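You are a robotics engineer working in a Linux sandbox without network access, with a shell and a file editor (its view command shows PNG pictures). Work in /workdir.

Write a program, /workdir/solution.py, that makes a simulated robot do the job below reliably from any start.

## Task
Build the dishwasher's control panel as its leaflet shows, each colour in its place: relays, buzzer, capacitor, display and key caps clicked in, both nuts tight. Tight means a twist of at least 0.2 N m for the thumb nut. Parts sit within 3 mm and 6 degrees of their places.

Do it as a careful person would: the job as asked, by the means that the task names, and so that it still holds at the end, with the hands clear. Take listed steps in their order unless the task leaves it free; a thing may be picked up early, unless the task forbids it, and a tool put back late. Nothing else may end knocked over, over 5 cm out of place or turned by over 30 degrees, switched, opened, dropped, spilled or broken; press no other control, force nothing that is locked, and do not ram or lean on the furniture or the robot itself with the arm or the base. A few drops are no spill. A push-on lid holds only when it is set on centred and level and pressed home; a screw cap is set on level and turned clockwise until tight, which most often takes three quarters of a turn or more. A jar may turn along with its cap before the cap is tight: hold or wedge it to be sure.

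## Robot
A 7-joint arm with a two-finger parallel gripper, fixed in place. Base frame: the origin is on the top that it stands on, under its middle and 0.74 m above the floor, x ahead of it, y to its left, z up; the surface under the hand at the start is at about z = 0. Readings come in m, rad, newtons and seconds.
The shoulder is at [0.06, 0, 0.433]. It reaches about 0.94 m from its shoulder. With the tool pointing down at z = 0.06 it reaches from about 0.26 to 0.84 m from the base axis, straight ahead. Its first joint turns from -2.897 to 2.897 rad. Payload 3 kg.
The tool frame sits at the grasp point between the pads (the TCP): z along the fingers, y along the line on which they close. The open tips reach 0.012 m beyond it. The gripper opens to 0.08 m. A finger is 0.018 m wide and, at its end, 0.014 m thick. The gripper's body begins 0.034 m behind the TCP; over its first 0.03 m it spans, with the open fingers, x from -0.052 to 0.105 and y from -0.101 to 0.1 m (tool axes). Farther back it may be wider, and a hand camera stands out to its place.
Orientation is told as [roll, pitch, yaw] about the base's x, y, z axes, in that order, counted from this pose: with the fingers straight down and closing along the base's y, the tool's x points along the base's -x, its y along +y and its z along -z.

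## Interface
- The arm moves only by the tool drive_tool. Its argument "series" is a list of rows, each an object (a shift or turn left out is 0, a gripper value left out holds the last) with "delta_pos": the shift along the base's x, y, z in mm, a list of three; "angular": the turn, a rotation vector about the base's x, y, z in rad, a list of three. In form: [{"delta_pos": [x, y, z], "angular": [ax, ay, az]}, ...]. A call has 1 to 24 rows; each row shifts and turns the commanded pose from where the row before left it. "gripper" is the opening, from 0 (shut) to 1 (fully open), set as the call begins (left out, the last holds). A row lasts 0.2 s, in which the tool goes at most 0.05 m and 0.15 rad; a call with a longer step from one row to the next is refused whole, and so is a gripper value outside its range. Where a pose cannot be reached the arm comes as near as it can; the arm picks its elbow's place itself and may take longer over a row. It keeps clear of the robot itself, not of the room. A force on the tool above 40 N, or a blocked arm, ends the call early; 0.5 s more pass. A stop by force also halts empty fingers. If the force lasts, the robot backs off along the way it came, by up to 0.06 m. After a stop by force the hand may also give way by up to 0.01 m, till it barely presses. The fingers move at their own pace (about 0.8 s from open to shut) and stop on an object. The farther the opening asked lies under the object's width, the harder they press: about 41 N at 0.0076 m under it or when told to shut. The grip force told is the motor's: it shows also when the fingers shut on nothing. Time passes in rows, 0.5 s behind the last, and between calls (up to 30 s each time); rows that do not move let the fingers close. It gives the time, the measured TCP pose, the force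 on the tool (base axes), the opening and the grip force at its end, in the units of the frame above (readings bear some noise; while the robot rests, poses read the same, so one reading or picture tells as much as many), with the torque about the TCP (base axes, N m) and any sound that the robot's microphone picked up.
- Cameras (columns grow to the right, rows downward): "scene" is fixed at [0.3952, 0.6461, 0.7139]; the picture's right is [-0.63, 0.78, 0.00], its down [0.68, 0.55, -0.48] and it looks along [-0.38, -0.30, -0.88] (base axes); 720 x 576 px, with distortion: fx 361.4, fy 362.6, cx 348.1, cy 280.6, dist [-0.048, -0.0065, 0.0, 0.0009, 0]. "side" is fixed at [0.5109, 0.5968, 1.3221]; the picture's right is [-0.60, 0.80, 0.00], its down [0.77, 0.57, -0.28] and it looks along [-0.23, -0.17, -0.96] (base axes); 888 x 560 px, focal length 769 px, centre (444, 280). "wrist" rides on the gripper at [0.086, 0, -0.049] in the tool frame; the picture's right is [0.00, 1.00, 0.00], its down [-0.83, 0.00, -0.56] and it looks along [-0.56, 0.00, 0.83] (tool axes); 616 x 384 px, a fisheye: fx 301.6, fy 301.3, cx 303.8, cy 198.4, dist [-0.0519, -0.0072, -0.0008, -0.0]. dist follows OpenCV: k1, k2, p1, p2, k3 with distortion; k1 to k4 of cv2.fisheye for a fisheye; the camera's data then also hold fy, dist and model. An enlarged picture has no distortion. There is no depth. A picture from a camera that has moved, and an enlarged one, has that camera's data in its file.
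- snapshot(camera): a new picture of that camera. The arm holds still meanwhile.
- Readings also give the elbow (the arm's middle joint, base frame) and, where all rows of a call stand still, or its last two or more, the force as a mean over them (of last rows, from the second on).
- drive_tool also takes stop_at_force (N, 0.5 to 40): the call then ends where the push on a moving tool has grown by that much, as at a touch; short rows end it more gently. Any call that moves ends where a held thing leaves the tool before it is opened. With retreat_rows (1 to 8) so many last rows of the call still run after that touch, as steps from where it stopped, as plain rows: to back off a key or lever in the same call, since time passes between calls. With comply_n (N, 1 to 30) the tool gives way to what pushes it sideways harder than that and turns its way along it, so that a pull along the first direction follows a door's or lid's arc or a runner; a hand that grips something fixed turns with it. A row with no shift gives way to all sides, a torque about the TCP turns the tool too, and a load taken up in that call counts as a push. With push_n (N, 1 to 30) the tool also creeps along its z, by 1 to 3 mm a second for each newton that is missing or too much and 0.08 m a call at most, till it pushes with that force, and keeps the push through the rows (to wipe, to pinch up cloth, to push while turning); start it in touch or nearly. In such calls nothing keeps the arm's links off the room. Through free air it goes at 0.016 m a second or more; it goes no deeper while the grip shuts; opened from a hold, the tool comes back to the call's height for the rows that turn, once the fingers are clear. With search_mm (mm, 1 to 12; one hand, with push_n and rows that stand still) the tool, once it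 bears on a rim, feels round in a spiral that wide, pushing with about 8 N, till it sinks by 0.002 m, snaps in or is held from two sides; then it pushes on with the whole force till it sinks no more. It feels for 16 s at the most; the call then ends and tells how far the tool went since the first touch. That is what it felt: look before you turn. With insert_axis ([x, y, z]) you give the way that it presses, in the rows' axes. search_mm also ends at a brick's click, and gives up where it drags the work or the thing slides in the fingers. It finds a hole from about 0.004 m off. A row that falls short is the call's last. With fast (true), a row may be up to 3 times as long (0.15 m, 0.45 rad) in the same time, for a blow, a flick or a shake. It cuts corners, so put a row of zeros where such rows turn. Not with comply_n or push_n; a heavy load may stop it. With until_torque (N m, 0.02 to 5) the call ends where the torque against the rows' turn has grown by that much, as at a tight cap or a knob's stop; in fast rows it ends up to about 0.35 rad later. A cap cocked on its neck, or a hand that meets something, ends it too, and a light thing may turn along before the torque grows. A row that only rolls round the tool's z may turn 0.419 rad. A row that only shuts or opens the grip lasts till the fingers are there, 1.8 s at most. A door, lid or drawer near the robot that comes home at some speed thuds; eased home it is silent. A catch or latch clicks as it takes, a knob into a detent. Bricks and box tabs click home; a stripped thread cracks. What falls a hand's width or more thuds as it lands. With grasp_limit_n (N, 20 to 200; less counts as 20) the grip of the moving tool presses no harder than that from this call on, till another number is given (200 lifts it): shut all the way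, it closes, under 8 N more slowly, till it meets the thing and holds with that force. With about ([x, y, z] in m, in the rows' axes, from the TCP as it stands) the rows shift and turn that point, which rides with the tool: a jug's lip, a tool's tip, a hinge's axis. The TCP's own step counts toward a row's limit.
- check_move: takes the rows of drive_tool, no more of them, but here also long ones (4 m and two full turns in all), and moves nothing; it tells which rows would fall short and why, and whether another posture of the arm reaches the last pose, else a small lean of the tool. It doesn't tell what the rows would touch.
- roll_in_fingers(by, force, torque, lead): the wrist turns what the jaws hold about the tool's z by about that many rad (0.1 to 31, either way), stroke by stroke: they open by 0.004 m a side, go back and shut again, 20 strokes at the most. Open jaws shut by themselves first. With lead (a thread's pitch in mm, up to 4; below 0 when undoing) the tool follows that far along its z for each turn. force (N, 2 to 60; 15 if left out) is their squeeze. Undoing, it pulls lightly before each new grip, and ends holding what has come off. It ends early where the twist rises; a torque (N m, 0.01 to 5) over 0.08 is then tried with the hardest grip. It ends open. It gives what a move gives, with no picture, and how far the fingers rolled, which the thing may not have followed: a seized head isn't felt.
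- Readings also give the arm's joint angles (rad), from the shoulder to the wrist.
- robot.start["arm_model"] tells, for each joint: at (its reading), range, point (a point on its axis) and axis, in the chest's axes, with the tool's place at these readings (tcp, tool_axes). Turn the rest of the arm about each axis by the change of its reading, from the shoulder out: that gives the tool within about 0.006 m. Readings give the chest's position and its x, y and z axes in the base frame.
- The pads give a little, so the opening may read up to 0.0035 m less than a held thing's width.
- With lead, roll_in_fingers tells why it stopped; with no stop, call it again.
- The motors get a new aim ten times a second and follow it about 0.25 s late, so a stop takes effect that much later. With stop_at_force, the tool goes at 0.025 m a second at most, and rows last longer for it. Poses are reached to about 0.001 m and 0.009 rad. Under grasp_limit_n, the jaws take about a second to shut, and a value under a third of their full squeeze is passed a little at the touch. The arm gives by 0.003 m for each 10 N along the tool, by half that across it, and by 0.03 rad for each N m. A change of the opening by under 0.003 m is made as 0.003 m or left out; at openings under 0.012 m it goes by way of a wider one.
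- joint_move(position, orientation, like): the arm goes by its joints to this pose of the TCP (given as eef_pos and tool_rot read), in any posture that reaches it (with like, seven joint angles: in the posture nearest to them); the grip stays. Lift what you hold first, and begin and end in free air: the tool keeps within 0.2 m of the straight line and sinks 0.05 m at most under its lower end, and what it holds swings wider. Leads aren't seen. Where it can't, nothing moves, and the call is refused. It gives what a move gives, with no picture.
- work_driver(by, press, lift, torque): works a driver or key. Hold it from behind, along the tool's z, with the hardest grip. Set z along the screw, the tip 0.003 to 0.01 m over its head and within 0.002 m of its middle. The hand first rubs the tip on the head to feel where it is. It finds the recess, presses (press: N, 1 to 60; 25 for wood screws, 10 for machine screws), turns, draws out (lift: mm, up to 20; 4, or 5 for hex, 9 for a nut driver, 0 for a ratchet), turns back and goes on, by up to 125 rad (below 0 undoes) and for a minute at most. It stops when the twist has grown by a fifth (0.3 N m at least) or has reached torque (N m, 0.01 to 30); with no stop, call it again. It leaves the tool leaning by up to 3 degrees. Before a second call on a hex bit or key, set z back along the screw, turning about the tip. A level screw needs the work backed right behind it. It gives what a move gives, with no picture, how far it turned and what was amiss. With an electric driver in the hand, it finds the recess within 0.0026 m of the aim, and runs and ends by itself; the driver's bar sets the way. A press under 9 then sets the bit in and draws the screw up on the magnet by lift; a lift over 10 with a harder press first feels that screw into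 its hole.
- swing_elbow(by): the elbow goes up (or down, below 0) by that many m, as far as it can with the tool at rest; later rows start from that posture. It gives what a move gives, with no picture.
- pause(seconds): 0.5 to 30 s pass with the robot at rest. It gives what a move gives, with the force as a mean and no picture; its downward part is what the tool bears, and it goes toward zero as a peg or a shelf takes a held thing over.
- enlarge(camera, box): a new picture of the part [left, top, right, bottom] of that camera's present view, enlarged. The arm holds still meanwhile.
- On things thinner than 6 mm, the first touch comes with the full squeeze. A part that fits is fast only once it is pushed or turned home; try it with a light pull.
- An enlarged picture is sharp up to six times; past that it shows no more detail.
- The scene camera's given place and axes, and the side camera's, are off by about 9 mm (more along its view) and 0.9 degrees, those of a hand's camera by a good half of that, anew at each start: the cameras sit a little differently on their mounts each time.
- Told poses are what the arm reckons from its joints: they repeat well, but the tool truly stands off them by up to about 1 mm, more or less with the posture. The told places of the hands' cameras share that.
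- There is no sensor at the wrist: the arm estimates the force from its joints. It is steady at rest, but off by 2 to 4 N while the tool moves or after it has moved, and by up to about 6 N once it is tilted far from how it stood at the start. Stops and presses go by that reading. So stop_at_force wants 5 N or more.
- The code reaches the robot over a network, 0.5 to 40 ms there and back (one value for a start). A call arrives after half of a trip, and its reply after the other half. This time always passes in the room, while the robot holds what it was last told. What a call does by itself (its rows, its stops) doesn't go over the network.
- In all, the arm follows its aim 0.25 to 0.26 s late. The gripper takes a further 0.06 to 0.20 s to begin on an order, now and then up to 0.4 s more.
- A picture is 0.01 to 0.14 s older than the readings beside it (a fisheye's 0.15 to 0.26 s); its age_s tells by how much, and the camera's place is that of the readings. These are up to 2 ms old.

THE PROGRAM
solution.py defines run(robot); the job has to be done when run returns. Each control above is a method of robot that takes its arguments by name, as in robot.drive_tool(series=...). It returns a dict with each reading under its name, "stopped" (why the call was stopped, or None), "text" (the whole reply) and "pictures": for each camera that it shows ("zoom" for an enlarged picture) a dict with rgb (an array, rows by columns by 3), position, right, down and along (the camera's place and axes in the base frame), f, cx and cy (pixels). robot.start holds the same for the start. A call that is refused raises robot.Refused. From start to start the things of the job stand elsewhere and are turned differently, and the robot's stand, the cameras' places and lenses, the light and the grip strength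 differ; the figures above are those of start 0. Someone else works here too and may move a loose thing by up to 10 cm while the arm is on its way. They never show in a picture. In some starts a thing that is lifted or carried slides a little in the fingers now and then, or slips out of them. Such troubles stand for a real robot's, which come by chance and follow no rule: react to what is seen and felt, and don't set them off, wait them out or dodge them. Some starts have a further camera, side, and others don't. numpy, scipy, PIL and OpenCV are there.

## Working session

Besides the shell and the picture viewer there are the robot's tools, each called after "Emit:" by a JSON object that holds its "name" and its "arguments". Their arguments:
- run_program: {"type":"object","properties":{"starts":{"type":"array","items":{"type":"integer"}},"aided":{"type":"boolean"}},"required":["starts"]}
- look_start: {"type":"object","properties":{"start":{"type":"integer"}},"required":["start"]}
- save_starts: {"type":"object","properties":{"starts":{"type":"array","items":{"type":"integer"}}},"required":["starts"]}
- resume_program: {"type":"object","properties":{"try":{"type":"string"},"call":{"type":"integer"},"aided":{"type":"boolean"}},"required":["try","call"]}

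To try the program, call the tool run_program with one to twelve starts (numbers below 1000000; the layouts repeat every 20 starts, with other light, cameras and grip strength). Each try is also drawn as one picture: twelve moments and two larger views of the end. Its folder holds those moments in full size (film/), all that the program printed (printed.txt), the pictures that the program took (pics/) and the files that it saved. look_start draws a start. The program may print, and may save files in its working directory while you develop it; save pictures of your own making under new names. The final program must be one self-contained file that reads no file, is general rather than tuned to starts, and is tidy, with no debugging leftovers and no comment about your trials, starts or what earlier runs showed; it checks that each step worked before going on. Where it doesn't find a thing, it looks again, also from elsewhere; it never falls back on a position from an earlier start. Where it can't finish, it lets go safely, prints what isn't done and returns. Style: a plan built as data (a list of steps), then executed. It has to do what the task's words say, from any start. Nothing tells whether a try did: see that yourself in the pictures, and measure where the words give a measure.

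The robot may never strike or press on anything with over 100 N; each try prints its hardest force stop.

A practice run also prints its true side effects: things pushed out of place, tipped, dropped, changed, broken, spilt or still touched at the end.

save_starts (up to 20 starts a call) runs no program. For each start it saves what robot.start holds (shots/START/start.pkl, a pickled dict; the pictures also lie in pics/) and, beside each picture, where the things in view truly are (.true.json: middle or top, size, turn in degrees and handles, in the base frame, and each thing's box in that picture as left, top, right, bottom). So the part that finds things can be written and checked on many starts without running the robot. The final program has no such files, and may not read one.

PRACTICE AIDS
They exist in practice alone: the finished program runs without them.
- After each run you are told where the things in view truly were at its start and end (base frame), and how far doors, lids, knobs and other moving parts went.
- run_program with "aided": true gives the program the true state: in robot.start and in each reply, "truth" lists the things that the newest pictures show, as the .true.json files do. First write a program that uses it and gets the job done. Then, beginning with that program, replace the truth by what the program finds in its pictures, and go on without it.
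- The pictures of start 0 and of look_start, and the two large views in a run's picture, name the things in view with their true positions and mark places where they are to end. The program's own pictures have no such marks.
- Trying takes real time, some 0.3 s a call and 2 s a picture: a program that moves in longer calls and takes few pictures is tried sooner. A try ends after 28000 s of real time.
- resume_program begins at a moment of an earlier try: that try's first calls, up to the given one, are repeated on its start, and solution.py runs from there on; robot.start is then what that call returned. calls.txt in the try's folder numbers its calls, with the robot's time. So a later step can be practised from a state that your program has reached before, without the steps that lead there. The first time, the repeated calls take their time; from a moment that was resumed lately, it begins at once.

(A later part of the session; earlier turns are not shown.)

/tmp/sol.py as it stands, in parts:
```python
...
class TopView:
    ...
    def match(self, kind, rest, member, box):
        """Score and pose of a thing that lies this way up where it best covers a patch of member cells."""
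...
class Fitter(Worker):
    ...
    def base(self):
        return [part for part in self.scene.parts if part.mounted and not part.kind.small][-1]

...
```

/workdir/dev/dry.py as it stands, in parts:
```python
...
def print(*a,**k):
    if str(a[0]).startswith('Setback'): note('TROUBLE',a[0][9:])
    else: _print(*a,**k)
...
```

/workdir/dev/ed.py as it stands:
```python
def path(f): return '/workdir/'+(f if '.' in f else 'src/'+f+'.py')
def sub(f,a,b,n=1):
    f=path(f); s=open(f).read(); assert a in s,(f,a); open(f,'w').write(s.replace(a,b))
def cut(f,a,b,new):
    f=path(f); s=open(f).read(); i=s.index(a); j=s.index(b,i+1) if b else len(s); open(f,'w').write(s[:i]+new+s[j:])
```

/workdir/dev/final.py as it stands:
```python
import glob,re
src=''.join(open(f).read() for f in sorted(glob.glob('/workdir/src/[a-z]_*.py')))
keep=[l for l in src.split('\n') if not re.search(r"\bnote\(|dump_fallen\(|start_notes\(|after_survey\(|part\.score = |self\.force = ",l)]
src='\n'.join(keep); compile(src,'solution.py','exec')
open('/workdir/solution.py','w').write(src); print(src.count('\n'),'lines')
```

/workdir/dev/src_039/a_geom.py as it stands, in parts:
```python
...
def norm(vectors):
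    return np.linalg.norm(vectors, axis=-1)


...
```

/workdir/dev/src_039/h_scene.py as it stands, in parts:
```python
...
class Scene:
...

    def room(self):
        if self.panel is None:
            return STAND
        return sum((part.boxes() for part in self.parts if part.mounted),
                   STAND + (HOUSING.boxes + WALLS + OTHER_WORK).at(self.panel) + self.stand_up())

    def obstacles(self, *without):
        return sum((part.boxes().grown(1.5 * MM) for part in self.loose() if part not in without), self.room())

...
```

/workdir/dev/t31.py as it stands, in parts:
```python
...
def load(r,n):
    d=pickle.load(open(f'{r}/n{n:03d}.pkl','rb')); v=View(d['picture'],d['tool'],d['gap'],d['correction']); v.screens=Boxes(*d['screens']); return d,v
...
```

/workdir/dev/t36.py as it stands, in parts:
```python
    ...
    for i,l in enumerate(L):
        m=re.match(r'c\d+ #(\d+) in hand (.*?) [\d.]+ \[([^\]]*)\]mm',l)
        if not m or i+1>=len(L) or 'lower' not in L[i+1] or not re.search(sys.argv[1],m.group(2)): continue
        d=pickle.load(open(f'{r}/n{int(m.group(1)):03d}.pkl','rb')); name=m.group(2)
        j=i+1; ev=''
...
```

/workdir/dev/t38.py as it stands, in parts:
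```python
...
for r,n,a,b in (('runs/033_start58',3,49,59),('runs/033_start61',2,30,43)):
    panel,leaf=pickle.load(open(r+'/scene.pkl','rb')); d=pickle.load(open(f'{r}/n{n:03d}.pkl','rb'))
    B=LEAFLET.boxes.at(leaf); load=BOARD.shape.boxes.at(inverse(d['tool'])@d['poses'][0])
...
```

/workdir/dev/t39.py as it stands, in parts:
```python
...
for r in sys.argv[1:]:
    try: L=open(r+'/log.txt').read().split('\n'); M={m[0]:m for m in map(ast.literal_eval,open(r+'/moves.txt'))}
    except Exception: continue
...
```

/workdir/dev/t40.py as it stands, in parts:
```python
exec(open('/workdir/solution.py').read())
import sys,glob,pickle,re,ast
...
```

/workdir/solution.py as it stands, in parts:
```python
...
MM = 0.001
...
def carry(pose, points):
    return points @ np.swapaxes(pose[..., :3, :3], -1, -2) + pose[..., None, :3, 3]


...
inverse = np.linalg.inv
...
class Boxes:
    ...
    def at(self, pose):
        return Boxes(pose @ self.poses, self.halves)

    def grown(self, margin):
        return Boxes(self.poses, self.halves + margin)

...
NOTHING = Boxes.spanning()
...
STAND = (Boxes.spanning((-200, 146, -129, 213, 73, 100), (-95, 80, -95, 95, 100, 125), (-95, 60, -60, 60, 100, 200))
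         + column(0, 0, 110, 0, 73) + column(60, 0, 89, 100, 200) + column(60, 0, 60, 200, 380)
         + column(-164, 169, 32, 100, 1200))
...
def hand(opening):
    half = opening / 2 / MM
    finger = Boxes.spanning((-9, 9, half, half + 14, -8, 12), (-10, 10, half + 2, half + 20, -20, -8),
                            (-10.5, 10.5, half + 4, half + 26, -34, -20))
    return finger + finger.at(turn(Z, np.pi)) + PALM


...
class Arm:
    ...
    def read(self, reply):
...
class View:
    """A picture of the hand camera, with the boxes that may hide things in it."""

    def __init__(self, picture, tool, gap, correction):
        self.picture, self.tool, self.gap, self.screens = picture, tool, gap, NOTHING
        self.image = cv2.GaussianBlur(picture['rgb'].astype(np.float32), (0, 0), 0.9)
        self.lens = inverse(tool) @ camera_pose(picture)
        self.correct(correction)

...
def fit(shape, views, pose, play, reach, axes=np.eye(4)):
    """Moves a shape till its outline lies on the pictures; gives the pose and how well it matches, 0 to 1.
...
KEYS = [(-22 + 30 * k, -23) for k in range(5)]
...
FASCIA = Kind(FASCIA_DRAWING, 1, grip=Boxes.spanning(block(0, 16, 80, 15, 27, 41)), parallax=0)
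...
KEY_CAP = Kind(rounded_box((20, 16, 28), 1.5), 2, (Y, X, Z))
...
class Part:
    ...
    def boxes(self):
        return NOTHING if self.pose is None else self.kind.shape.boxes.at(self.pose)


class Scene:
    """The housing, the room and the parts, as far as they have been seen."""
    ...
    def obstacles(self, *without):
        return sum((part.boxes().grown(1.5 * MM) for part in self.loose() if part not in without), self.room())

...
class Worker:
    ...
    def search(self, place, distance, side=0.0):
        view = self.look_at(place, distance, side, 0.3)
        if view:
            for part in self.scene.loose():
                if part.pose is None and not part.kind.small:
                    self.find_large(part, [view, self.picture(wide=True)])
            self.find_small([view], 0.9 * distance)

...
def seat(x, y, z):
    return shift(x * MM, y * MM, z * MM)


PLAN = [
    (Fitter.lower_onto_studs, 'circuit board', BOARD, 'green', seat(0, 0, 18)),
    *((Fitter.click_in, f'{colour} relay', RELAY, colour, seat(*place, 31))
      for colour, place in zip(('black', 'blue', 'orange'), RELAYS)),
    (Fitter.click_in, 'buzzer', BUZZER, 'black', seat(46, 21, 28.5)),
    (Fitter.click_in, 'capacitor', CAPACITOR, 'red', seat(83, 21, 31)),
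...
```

```bash
cd /workdir; export OMP_NUM_THREADS=1 OPENBLAS_NUM_THREADS=1; cat > dev/t43.py <<'E'
exec(open('/workdir/solution.py').read())
import sys,glob,pickle,re
np.set_printoptions(precision=1,suppress=True,linewidth=200)
for r in sys.argv[2:]:
    panel,_=pickle.load(open(r+'/scene.pkl','rb'))
    L=[l for l in open(r+'/log.txt') if '  grasp' not in l and 'REFUSED' not in l]
    for i,l in enumerate(L):
        m=re.match(r'c\d+ #(\d+) in hand (.*?) [\d.]+ \[([^\]]*)\]mm',l)
        if not m or i+1>=len(L) or 'lower' not in L[i+1] or not re.search(sys.argv[1],m.group(2)): continue
        d=pickle.load(open(f'{r}/n{int(m.group(1)):03d}.pkl','rb')); name=m.group(2)
        j=i+1; ev=''
        while j<len(L)-1 and 'down' not in L[j] and 'TROUBLE' not in L[j]:
            ev+=('F' if 'feel' in L[j] else 's' if 'stopped' in L[j] else '.'); last=L[j] if 'lower' in L[j] else last; j+=1
        e='FAIL' if 'TROUBLE' in L[j] else np.array(re.search(r'\[([^\]]*)\]mm',L[j]).group(1).split(),float)[:2]@panel[:2,:2]
        v=View(d['picture'],d['tool'],d['gap'],d['correction']); v.screens=hand(d['gap'])[:9].at(d['tool'])+STAND+KEY_CAP.shape.boxes.grown(.002).at(d['poses'][0])
        for k in range(5): v.screens+=KEY_CAP.shape.boxes.at(panel@seat(*KEYS[k],47.3)) if k<'rwypg'.index(name[0]) else NOTHING
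        F=panel@seat(0,0,24); G,mt=fit(FASCIA.shape,[v],F,[.002,.002,.0002,0,0,.003],.004,panel)
        key=np.r_[KEYS['rwypg'.index(name[0])],27]*MM
        off=(carry(G,key[None])-carry(F,key[None]))[0]@panel[:3,:3]*1000
        t=[t for t in d['truth'] or [] if t['name']==name]; g=inverse(panel)@d['tool']
        tt=((np.array(t[0]['centre'])-d['poses'][0][:3,3])@panel[:3,:3]*1000,t[0].get('tilt')) if t else None
        print(r[-3:],m.group(1),name[0],'toolx',g[:3,0].round(1),'seen off',off[:2],'%.2f'%mt,'true-belief',*tt or '',ev,e)
E
python3 dev/t43.py "cap$" runs/039_start123 runs/039_start102 | sed -E 's/ +/ /g; s/\[ /[/g; s/ \]/]/g'
```

```text
123 34 r toolx [0. 1. 0.] seen off [1.8 -0.3] 0.77 true-belief [-0.9 0.1 -0.5] 0 . [0.6 -0.5]
123 39 w toolx [-0. 1. -0.] seen off [1.8 -0.3] 0.81 true-belief [-0.6 -0.9 -2.1] 180 sF. [1.6 0.4]
123 63 w toolx [-0. 1. 0.] seen off [1.6 -0.3] 0.78 true-belief [-1. -1.2 -2.2] 180 sF. [1.6 0.5]
123 72 w toolx [-0. 1. -0.] seen off [1.5 -0.4] 0.78 true-belief [-1.4 -0.2 -1.5] 0 . [0.6 0.5]
123 78 y toolx [0. 1. -0.] seen off [1.3 -0.3] 0.71 true-belief [-0.9 0.6 -0.3] 0 . [0.6 0.1]
123 82 p toolx [1. 0. 0.] seen off [1.5 -1.5] 0.71 true-belief [0.8 2.1 -0.3] 180 sFsFs FAIL
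123 85 p toolx [-1. -0. 0.] seen off [-0.7 -0.3] 0.66 true-belief [-1. -0.3 0.2] 180 sFsFs FAIL
123 88 p toolx [1. 0. -0.] seen off [1.5 -1.5] 0.62 true-belief [0.9 2.1 0.6] 180 sFsFs FAIL
123 91 p toolx [-1. -0. 0.] seen off [-0.4 -0.] 0.65 true-belief [0. -0. -0.9] 180 sFsFs FAIL
123 94 p toolx [1. -0. -0.] seen off [1.3 -1.6] 0.61 true-belief [0.7 2.3 -0.] 180 . [0. 0.]
123 99 p toolx [-1. -0. 0.] seen off [-0.5 -0.2] 0.62 true-belief [-1.1 0.5 -0.3] 180 sFsFs FAIL
123 102 p toolx [1. 0. 0.] seen off [1.5 -1.6] 0.65 true-belief [-0.2 1.9 0.4] 180 sFsFs FAIL
123 105 p toolx [1. 0. 0.] seen off [1.5 -1.5] 0.67 true-belief [0.1 1.5 -0.3] 180 sFsFs FAIL
123 108 p toolx [-1. 0. 0.] seen off [-0.5 -0.] 0.65 true-belief [-0.8 0.2 -0.3] 180 sFsFs FAIL
123 111 p toolx [-1. 0. -0.] seen off [-0.5 0.] 0.65 true-belief [-1.2 0.4 0.6] 180 sFsFs FAIL
123 114 p toolx [1. 0. 0.] seen off [1.4 -1.6] 0.62 true-belief [1. 2.4 0.8] 180 . [-0.4 0.2]
123 119 p toolx [1. 0. -0.] seen off [1.7 -1.7] 0.66 true-belief [-0.1 1.4 -0.2] 1 . [1. 0.]
123 124 g toolx [-1. 0. 0.] seen off [-0. -0.3] 0.60 true-belief [-1. 0.5 -0.6] 180 sF. [1.4 0.3]
123 130 g toolx [1. 0. -0.] seen off [1.7 -1.5] 0.55 true-belief [0.4 1.6 0.3] 0 . [0.4 0.4]
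102 37 r toolx [-0. 1. -0.2] seen off [-1.2 0.5] 0.87 true-belief [-0.5 0.3 0.3] 180 sF. [-1.8 -1.4]
102 44 r toolx [-1. 0. -0.] seen off [-0.4 -0.4] 0.58 true-belief [-1.2 -0.1 -1.3] 0 . [0. 0.3]
102 48 w toolx [-1. -0. -0.] seen off [-0.8 -0.2] 0.55 true-belief [-0.9 -0.3 -0.9] 180 sF. [-0.9 0.8]
102 54 w toolx [-1. -0. -0.] seen off [-0.5 -0.2] 0.56 true-belief [-2.3 0.5 0.] 0 . [0.1 0.1]
102 58 y toolx [1. -0. -0.] seen off [-1.1 1.1] 0.62 true-belief [0.2 -0.7 -1.] 180 sFsFs FAIL
102 61 y toolx [-1. 0. -0.] seen off [-0.6 -0.1] 0.50 true-belief [-1.8 -0.3 0.2] 179 . [0.2 -0.1]
102 66 y toolx [-1. 0. 0.] seen off [-0.4 -0.] 0.53 true-belief [-1.6 -0.2 -0.9] 0 . [-0.2 -0.1]
102 70 p toolx [1. 0. 0.] seen off [-0.8 1.2] 0.65 true-belief [1.5 -1.2 0.] 179 sFsFs FAIL
102 73 p toolx [-1. -0. -0.] seen off [-0.9 0.] 0.67 true-belief [-0.9 -0.2 -0.1] 180 . [0. 0.2]
102 79 p toolx [-1. 0. 0.] seen off [-0.8 -0.3] 0.64 true-belief [-1.4 0.6 0.3] 180 . [-0.2 -0.1]
102 87 p toolx [-1. 0. 0.] seen off [-0.8 -0.2] 0.64 true-belief [-1.7 -0. -0.] 179 sFsFs FAIL
102 90 p toolx [1. 0. 0.] seen off [-1.2 1.] 0.65 true-belief [1. -1.4 -0.4] 180 sFsF. [-1.2 -0.3]
102 99 p toolx [1. -0. -0.] seen off [-1.2 1.1] 0.63 true-belief [1.4 -1.5 0.7] 180 sFsFs FAIL
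102 102 p toolx [-1. -0. 0.] seen off [-0.9 -0.3] 0.69 true-belief [-1.6 -0. 0.1] 180 . [0. 0.]
102 107 p toolx [-1. 0. -0.] seen off [-0.8 0.1] 0.68 true-belief [-2. -0.2 -1.] 0 . [-0.3 -0.1]
102 112 g toolx [1. 0. 0.] seen off [-1.2 1.4] 0.59 true-belief [0.7 -1.5 -0.1] 180 sFsFs FAIL
102 115 g toolx [-1. 0. -0.] seen off [-0.7 -0.2] 0.57 true-belief [-1.4 0.4 -0.8] 180 sFsF. [-0.1 0.5]
102 121 g toolx [-1. 0. -0.] seen off [-0.8 -0.2] 0.62 true-belief [-1.9 -0.1 0.2] 0 . [0.1 -0.]
```

```bash
cd /workdir; export OMP_NUM_THREADS=1 OPENBLAS_NUM_THREADS=1; cat > dev/t44.py <<'E'
src=open('/workdir/dev/t43.py').read()
src=src[:src.index("        print(r[-3:]")]+"""        ax=g[:2,0]/norm(g[:2,0]); A=np.array([ax,[ax[1],-ax[0]]])
        ROWS.append((r[-3:],name[0],A@off[:2],mt,ev,None if isinstance(e,str) else A@e,np.array(m.group(3).split(),float),g[2,2]))
"""
ROWS=[]; exec(src); pickle.dump(ROWS,open('/tmp/t44.pkl','wb'))
E
time python3 dev/t44.py "cap$" runs/038_start* runs/039_start* runs/035_start*; cat > dev/t45.py <<'E'
import pickle,numpy as np
np.set_printoptions(precision=2,suppress=True,linewidth=200)
R=pickle.load(open('/tmp/t44.pkl','rb')); print(len(R))
O=np.array([r[2] for r in R]); direct=np.array(['F' not in r[4] and r[5] is not None for r in R]); fail=np.array([r[5] is None for r in R])
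print('direct',direct.mean(),'fail',fail.mean(),'mean off',O.mean(0),O.std(0),'match',np.percentile([r[3] for r in R],[0,10,50]))
for ax in (0,1):
    for lo,hi in zip([-9,-1.5,-1,-.5,0,.5,1,1.5],[-1.5,-1,-.5,0,.5,1,1.5,9]):
        s=(O[:,ax]>=lo)&(O[:,ax]<hi)
        if s.any():
            E=np.array([r[5][ax] for r,k,d in zip(R,s,direct) if k and not d and r[5] is not None])
            print('xy'[ax],lo,hi,s.sum(),'direct %.2f fail %.2f'%(direct[s].mean(),fail[s].mean()),'entry after search',len(E),E.mean().round(1) if len(E) else '',E.std().round(1) if len(E) else '')
S=[r for r,d in zip(R,direct) if not d and r[5] is not None]
for ax in (0,1):
    A=np.array([[*r[2],1,*r[6][:1],r[6][2]] for r in S]); b=np.array([r[5][ax] for r in S])
    for cols in ([ax,2],[0,1,2,3,4]):
        x=np.linalg.lstsq(A[:,cols],b,rcond=None)[0]; print('xy'[ax],x,'res',np.std(b-A[:,cols]@x).round(2),'raw',np.sqrt(np.mean(b**2)).round(2))
E
python3 dev/t45.py
```

```text
256
direct 0.61328125 fail 0.0859375 mean off [0.17 0.11] [0.76 0.76] match [0.4  0.54 0.64]
x -9 -1.5 9 direct 0.00 fail 0.11 entry after search 8 -2.6 0.7
x -1.5 -1 7 direct 0.14 fail 0.43 entry after search 3 -1.8 0.7
x -1 -0.5 22 direct 0.41 fail 0.18 entry after search 9 -1.6 0.6
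x -0.5 0 66 direct 0.70 fail 0.02 entry after search 19 -0.9 1.0
x 0 0.5 73 direct 0.74 fail 0.07 entry after search 14 -0.8 1.2
x 0.5 1 47 direct 0.70 fail 0.06 entry after search 11 0.5 0.8
x 1 1.5 21 direct 0.38 fail 0.14 entry after search 10 1.0 0.9
x 1.5 9 11 direct 0.55 fail 0.18 entry after search 3 0.7 1.6
y -1.5 -1 14 direct 0.14 fail 0.29 entry after search 8 -0.7 0.6
y -1 -0.5 56 direct 0.64 fail 0.07 entry after search 16 -0.2 0.9
y -0.5 0 48 direct 0.65 fail 0.12 entry after search 11 0.0 0.7
y 0 0.5 60 direct 0.70 fail 0.05 entry after search 15 0.4 0.5
y 0.5 1 43 direct 0.65 fail 0.02 entry after search 14 0.6 0.5
y 1 1.5 24 direct 0.50 fail 0.08 entry after search 10 1.0 0.5
y 1.5 9 11 direct 0.55 fail 0.18 entry after search 3 1.3 0.4
x [ 1.15 -0.64] res 1.0 raw 1.61
x [ 1.09  0.22 -0.61 -0.09  0.09] res 0.97 raw 1.61
y [0.67 0.16] res 0.63 raw 0.87
y [-0.09  0.69  0.13  0.04 -0.05] res 0.62 raw 0.87
real	0m16.508s
user	0m11.940s
sys	0m0.259s
```

```bash
cd /workdir; export OMP_NUM_THREADS=1 OPENBLAS_NUM_THREADS=1; cat > dev/t46.py <<'E'
exec(open('/workdir/solution.py').read())
import sys,glob,pickle,re
ROWS=[]
for r in sys.argv[2:]:
    panel,_=pickle.load(open(r+'/scene.pkl','rb'))
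    L=[l for l in open(r+'/log.txt') if '  grasp' not in l and 'REFUSED' not in l and ' STOP ' not in l]
    for i,l in enumerate(L):
        m=re.match(r'c\d+ #(\d+) in hand (.*?) [\d.]+ \[([^\]]*)\]mm',l)
        if not m or i+1>=len(L) or ' lower ' not in L[i+1] or not re.search(sys.argv[1],m.group(2)): continue
        d=pickle.load(open(f'{r}/n{int(m.group(1)):03d}.pkl','rb')); name=m.group(2)
        j=i+1; ev=''
        while j<len(L)-1 and (' lower ' in L[j] or ' feel ' in L[j]):
            ev+=('F' if ' feel ' in L[j] else 's' if 'stopped' in L[j] else '.'); last=L[j] if ' lower ' in L[j] else last; j+=1
        ev=ev.rstrip('F')
        e=None if 'TROUBLE' in L[j] else np.array(re.search(r'\[([^\]]*)\]mm',last).group(1).split(),float)[:2]@panel[:2,:2]
        parts=[Part(*s[1:]) for s in PLAN]; sc=Scene(parts); sc.panel=panel; k=[p.name for p in parts].index(name); part=parts[k]
        for p in parts[:k]: p.mounted=True; p.pose=panel@p.seat
        part.pose=d['poses'][0]; base=[p for p in parts[:k] if not p.kind.small][-1]
        v=View(d['picture'],d['tool'],d['gap'],d['correction']); v.screens=hand(d['gap'])[:9].at(d['tool'])+sc.obstacles()
        G,mt=fit(base.kind.shape,[v],base.pose,[.002,.002,.0002,0,0,.003],.004,panel)
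        S=panel@part.seat; off=(G@inverse(base.pose)@S-S)[:3,3]@panel[:3,:3]*1000
        g=inverse(panel)@d['tool']; ax=g[:2,0]/norm(g[:2,0]); A=np.array([ax,[ax[1],-ax[0]]])
        ROWS.append((r[-3:],name[0],A@off[:2],mt,ev,None if e is None else A@e,np.array(m.group(3).split(),float),g[2,2]))
pickle.dump(ROWS,open('/tmp/t44.pkl','wb'))
E
for k in "cap$" "relay|display" "buzzer|capacitor" "nut"; do echo "== $k"; python3 dev/t46.py "$k" runs/038_start* runs/039_start* runs/035_start*; python3 dev/t45.py | awk -v k="$k" 'k!="cap$" || !/entry/' | sed 's/entry after search/E/' ; done
```

```text
== cap$
256
direct 0.61328125 fail 0.0859375 mean off [0. 0.] [0. 0.] match [0. 0. 0.]
x [ 1.08e+12 -6.54e-01] res 1.47 raw 1.61
x [ 1.83e+12  7.00e+11 -5.52e-01 -5.81e-01 -5.78e-02] res 1.37 raw 1.61
y [-2.37e+12  2.52e-01] res 0.83 raw 0.87
y [-3.85e+11 -1.47e+11  2.55e-01  2.43e-02  2.03e-02] res 0.83 raw 0.87
== relay|display
120
direct 0.8416666666666667 fail 0.0 mean off [ 0. -0.] [0. 0.] match [0. 0. 0.]
x -0.5 0 38 direct 0.92 fail 0.00 E 3 0.2 1.5
x 0 0.5 82 direct 0.80 fail 0.00 E 16 0.1 1.9
y -0.5 0 43 direct 0.95 fail 0.00 E 2 0.3 0.2
y 0 0.5 77 direct 0.78 fail 0.00 E 17 0.3 0.9
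x [ 1.98e+13 -2.14e-01] res 1.73 raw 1.82
x [ 1.65e+13  1.59e+13 -9.99e-01 -1.25e+00  6.68e-01] res 1.1 raw 1.82
y [-8.13e+12  3.93e-01] res 0.82 raw 0.92
y [-1.57e+13 -6.02e+12  5.28e-01 -7.93e-02  1.95e-01] res 0.69 raw 0.92
== buzzer|capacitor
59
direct 0.8305084745762712 fail 0.0 mean off [0. 0.] [0. 0.] match [0. 0. 0.]
x -0.5 0 26 direct 0.81 fail 0.00 E 5 -1.3 1.0
x 0 0.5 33 direct 0.85 fail 0.00 E 5 -0.6 1.3
y -0.5 0 26 direct 0.81 fail 0.00 E 5 0.6 1.2
y 0 0.5 33 direct 0.85 fail 0.00 E 5 0.6 0.9
x [ 1.43e+13 -1.05e+00] res 1.04 raw 1.54
x [ 2.28e+13 -1.46e+13 -1.01e+00 -5.04e-01  1.58e-01] res 0.81 raw 1.54
y [-2.03e+13  6.78e-01] res 0.98 raw 1.24
y [-2.01e+13  9.68e+12  6.45e-01  7.01e-02 -7.83e-02] res 0.9 raw 1.24
== nut
59
direct 0.6779661016949152 fail 0.01694915254237288 mean off [-0. -0.] [0. 0.] match [0. 0. 0.]
x -0.5 0 25 direct 0.64 fail 0.00 E 9 0.9 1.2
x 0 0.5 34 direct 0.71 fail 0.03 E 9 1.1 0.8
y -0.5 0 28 direct 0.68 fail 0.04 E 8 0.2 1.0
y 0 0.5 31 direct 0.68 fail 0.00 E 10 0.2 0.5
x [-1.28e+12  9.67e-01] res 1.04 raw 1.43
x [-2.99e+12  8.81e+12  9.50e-01 -2.45e-01 -6.36e-01] res 0.95 raw 1.43
y [7.83e+12 2.30e-01] res 0.73 raw 0.79
y [-1.24e+12  3.81e+12  1.82e-01  2.54e-01 -5.27e-01] res 0.63 raw 0.79
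```

```bash
cd /workdir; export OMP_NUM_THREADS=1 OPENBLAS_NUM_THREADS=1; PYTHONPATH=dev python3 - <<'E'
from ed import *
sub('h_scene',"    def room(self):","    def room(self, *without):")
sub('h_scene',"for part in self.parts if part.mounted),","for part in self.parts if part.mounted and part not in without),")
sub('h_scene',"if part not in without), self.room())","if part not in without), self.room(*without))")
E
python3 dev/final.py; sed -i 's/+sc.obstacles()/+sc.obstacles(base,*[p for p in parts[:k] if not p.kind.small])/' dev/t46.py; sed -n '/^def fit/,/^def /p' src/e_view.py | head -60; for k in "cap$" "relay|display" "buzzer|capacitor" "nut"; do echo "== $k"; python3 dev/t46.py "$k" runs/038_start* runs/039_start* runs/035_start*; python3 dev/t45.py | awk -v k="$k" 'k!="cap$" || !/entry/' | sed 's/entry after search/E/' ; done
```

```text
2082 lines
def fit(shape, views, pose, play, reach, axes=np.eye(4)):
    """Moves a shape till its outline lies on the pictures; gives the pose and how well it matches, 0 to 1.

    play is how far the pose may be off, as shifts along and turns about the given axes.
    """
    play = np.maximum(play, 1e-6)
    pivot = shift(*pose[:3, 3]) @ shift(*-axes[:3, 3]) @ axes
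    placed = lambda six: pivot @ nudge(six) @ inverse(pivot) @ pose
    chance = np.random.default_rng(0)
    total, spread = np.zeros(6), play
    finest = max(0.8 * MM, 2 / max(view.scale(pose[:3, 3]) for view in views))
    for stage in [reach, *(r for r in reach * 0.5 ** np.arange(6) if r > finest), finest, finest]:
        traces = [t for t in (shape.trace(view, placed(total), stage) for view in views) if t]
        if not traces:
            return pose, 0.0
        jacobian = slopes(lambda six: np.concatenate([t.moved(placed(total + six)) for t in traces]), 6)[1]
        pixel_stage = stage * traces[0].view.scale(pose[:3, 3])
        if stage > finest:
            steps = chance.normal(size=(1500, 6)) * spread * chance.choice([0.3, 1.0], (1500, 1))
            moves = np.split(steps @ jacobian.T, np.cumsum([len(t.points) for t in traces]), 1)
            score = sum(t.scores[np.arange(len(t.points)), np.rint(m - t.offsets[0]).astype(int).clip(
                0, len(t.offsets) - 1)].sum(1) for t, m in zip(traces, moves)) / len(jacobian)
            total = total + steps[np.argmax(score - 0.004 * (((total + steps) / play) ** 2).sum(1))]
            spread = spread * 0.6
        else:
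            misses, weights = np.concatenate([t.peaks(pixel_stage) for t in traces], 1)
            total = total + robust_step(misses, jacobian, weights, pixel_stage / 2, play, total)
    return placed(total), float(np.mean(np.exp(-(2 * misses / pixel_stage) ** 2) * np.minimum(weights / 0.35, 1)))
== cap$
256
direct 0.61328125 fail 0.0859375 mean off [0.19 0.11] [0.77 0.76] match [0.4  0.59 0.75]
x [ 1.14 -0.65] res 0.99 raw 1.61
x [ 1.08  0.2  -0.62 -0.09  0.08] res 0.97 raw 1.61
y [0.67 0.16] res 0.63 raw 0.87
y [-0.09  0.7   0.13  0.04 -0.05] res 0.62 raw 0.87
== relay|display
120
direct 0.8416666666666667 fail 0.0 mean off [0.   0.05] [0.69 0.69] match [0.39 0.57 0.7 ]
x -9 -1.5 4 direct 0.50 fail 0.00 E 2 -3.3 1.1
x -1.5 -1 2 direct 0.50 fail 0.00 E 1 -2.3 0.0
x -1 -0.5 14 direct 0.93 fail 0.00 E 1 0.4 0.0
x -0.5 0 37 direct 0.92 fail 0.00 E 3 -0.1 1.0
x 0 0.5 39 direct 0.87 fail 0.00 E 5 0.9 1.5
x 0.5 1 15 direct 0.80 fail 0.00 E 3 1.3 0.6
x 1 1.5 8 direct 0.62 fail 0.00 E 3 0.1 1.5
x 1.5 9 1 direct 0.00 fail 0.00 E 1 1.7 0.0
y -9 -1.5 2 direct 0.50 fail 0.00 E 1 0.8 0.0
y -1.5 -1 4 direct 1.00 fail 0.00 E 0  
y -1 -0.5 17 direct 0.82 fail 0.00 E 3 -0.9 0.9
y -0.5 0 36 direct 0.81 fail 0.00 E 7 0.4 0.8
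y 0 0.5 29 direct 0.97 fail 0.00 E 1 0.3 0.0
y 0.5 1 22 direct 0.73 fail 0.00 E 6 0.6 0.6
y 1 1.5 8 direct 0.88 fail 0.00 E 1 0.5 0.0
y 1.5 9 2 direct 1.00 fail 0.00 E 0  
x [1.18 0.02] res 1.31 raw 1.82
x [ 0.94 -0.23 -0.35 -1.03 -0.08] res 0.94 raw 1.82
y [0.3 0.3] res 0.84 raw 0.92
y [-0.36  0.19  0.15 -0.17  0.43] res 0.77 raw 0.92
== buzzer|capacitor
59
direct 0.8305084745762712 fail 0.0 mean off [-0.03  0.02] [0.63 0.64] match [0.6  0.69 0.76]
x -9 -1.5 2 direct 0.00 fail 0.00 E 2 -2.7 0.4
x -1.5 -1 1 direct 1.00 fail 0.00 E 0  
x -1 -0.5 9 direct 0.67 fail 0.00 E 3 -0.4 0.4
x -0.5 0 17 direct 0.94 fail 0.00 E 1 -1.5 0.0
x 0 0.5 20 direct 0.90 fail 0.00 E 2 -1.1 0.1
x 0.5 1 8 direct 1.00 fail 0.00 E 0  
x 1 1.5 2 direct 0.00 fail 0.00 E 2 0.3 1.1
y -1.5 -1 3 direct 0.67 fail 0.00 E 1 0.9 0.0
y -1 -0.5 12 direct 0.75 fail 0.00 E 3 -0.1 0.2
y -0.5 0 13 direct 0.85 fail 0.00 E 2 0.6 1.6
y 0 0.5 19 direct 0.84 fail 0.00 E 3 1.4 0.9
y 0.5 1 8 direct 0.88 fail 0.00 E 1 -0.1 0.0
y 1 1.5 2 direct 1.00 fail 0.00 E 0  
y 1.5 9 2 direct 1.00 fail 0.00 E 0  
x [ 0.87 -0.62] res 0.78 raw 1.54
x [ 0.88 -0.01 -0.63 -0.34  0.22] res 0.56 raw 1.54
y [0.47 0.68] res 1.04 raw 1.24
y [-0.23  0.68  0.63  0.02 -0.08] res 1.02 raw 1.24
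== nut
59
direct 0.6779661016949152 fail 0.01694915254237288 mean off [ 0.24 -0.05] [0.79 0.73] match [0.6  0.67 0.76]
x -9 -1.5 2 direct 1.00 fail 0.00 E 0  
x -1.5 -1 1 direct 0.00 fail 0.00 E 1 2.0 0.0
x -1 -0.5 4 direct 0.50 fail 0.00 E 2 1.8 1.4
x -0.5 0 15 direct 0.53 fail 0.07 E 6 0.9 0.5
x 0 0.5 18 direct 0.61 fail 0.00 E 7 0.7 0.9
x 0.5 1 13 direct 0.92 fail 0.00 E 1 -0.8 0.0
x 1 1.5 3 direct 0.67 fail 0.00 E 1 2.3 0.0
x 1.5 9 3 direct 1.00 fail 0.00 E 0  
y -1.5 -1 7 direct 0.71 fail 0.00 E 2 0.6 0.0
y -1 -0.5 7 direct 0.71 fail 0.00 E 2 0.7 0.1
y -0.5 0 17 direct 0.65 fail 0.00 E 6 -0.3 0.7
y 0 0.5 17 direct 0.76 fail 0.00 E 4 0.7 0.4
y 0.5 1 5 direct 0.60 fail 0.20 E 1 1.7 0.0
y 1 1.5 5 direct 0.40 fail 0.00 E 3 -0.5 0.2
y 1.5 9 1 direct 1.00 fail 0.00 E 0  
x [-0.51  0.95] res 1.0 raw 1.43
x [-0.56 -0.36  0.92 -0.16 -0.45] res 0.91 raw 1.43
y [-0.17  0.2 ] res 0.75 raw 0.79
y [ 0.52  0.03  0.19  0.33 -0.57] res 0.57 raw 0.79
```

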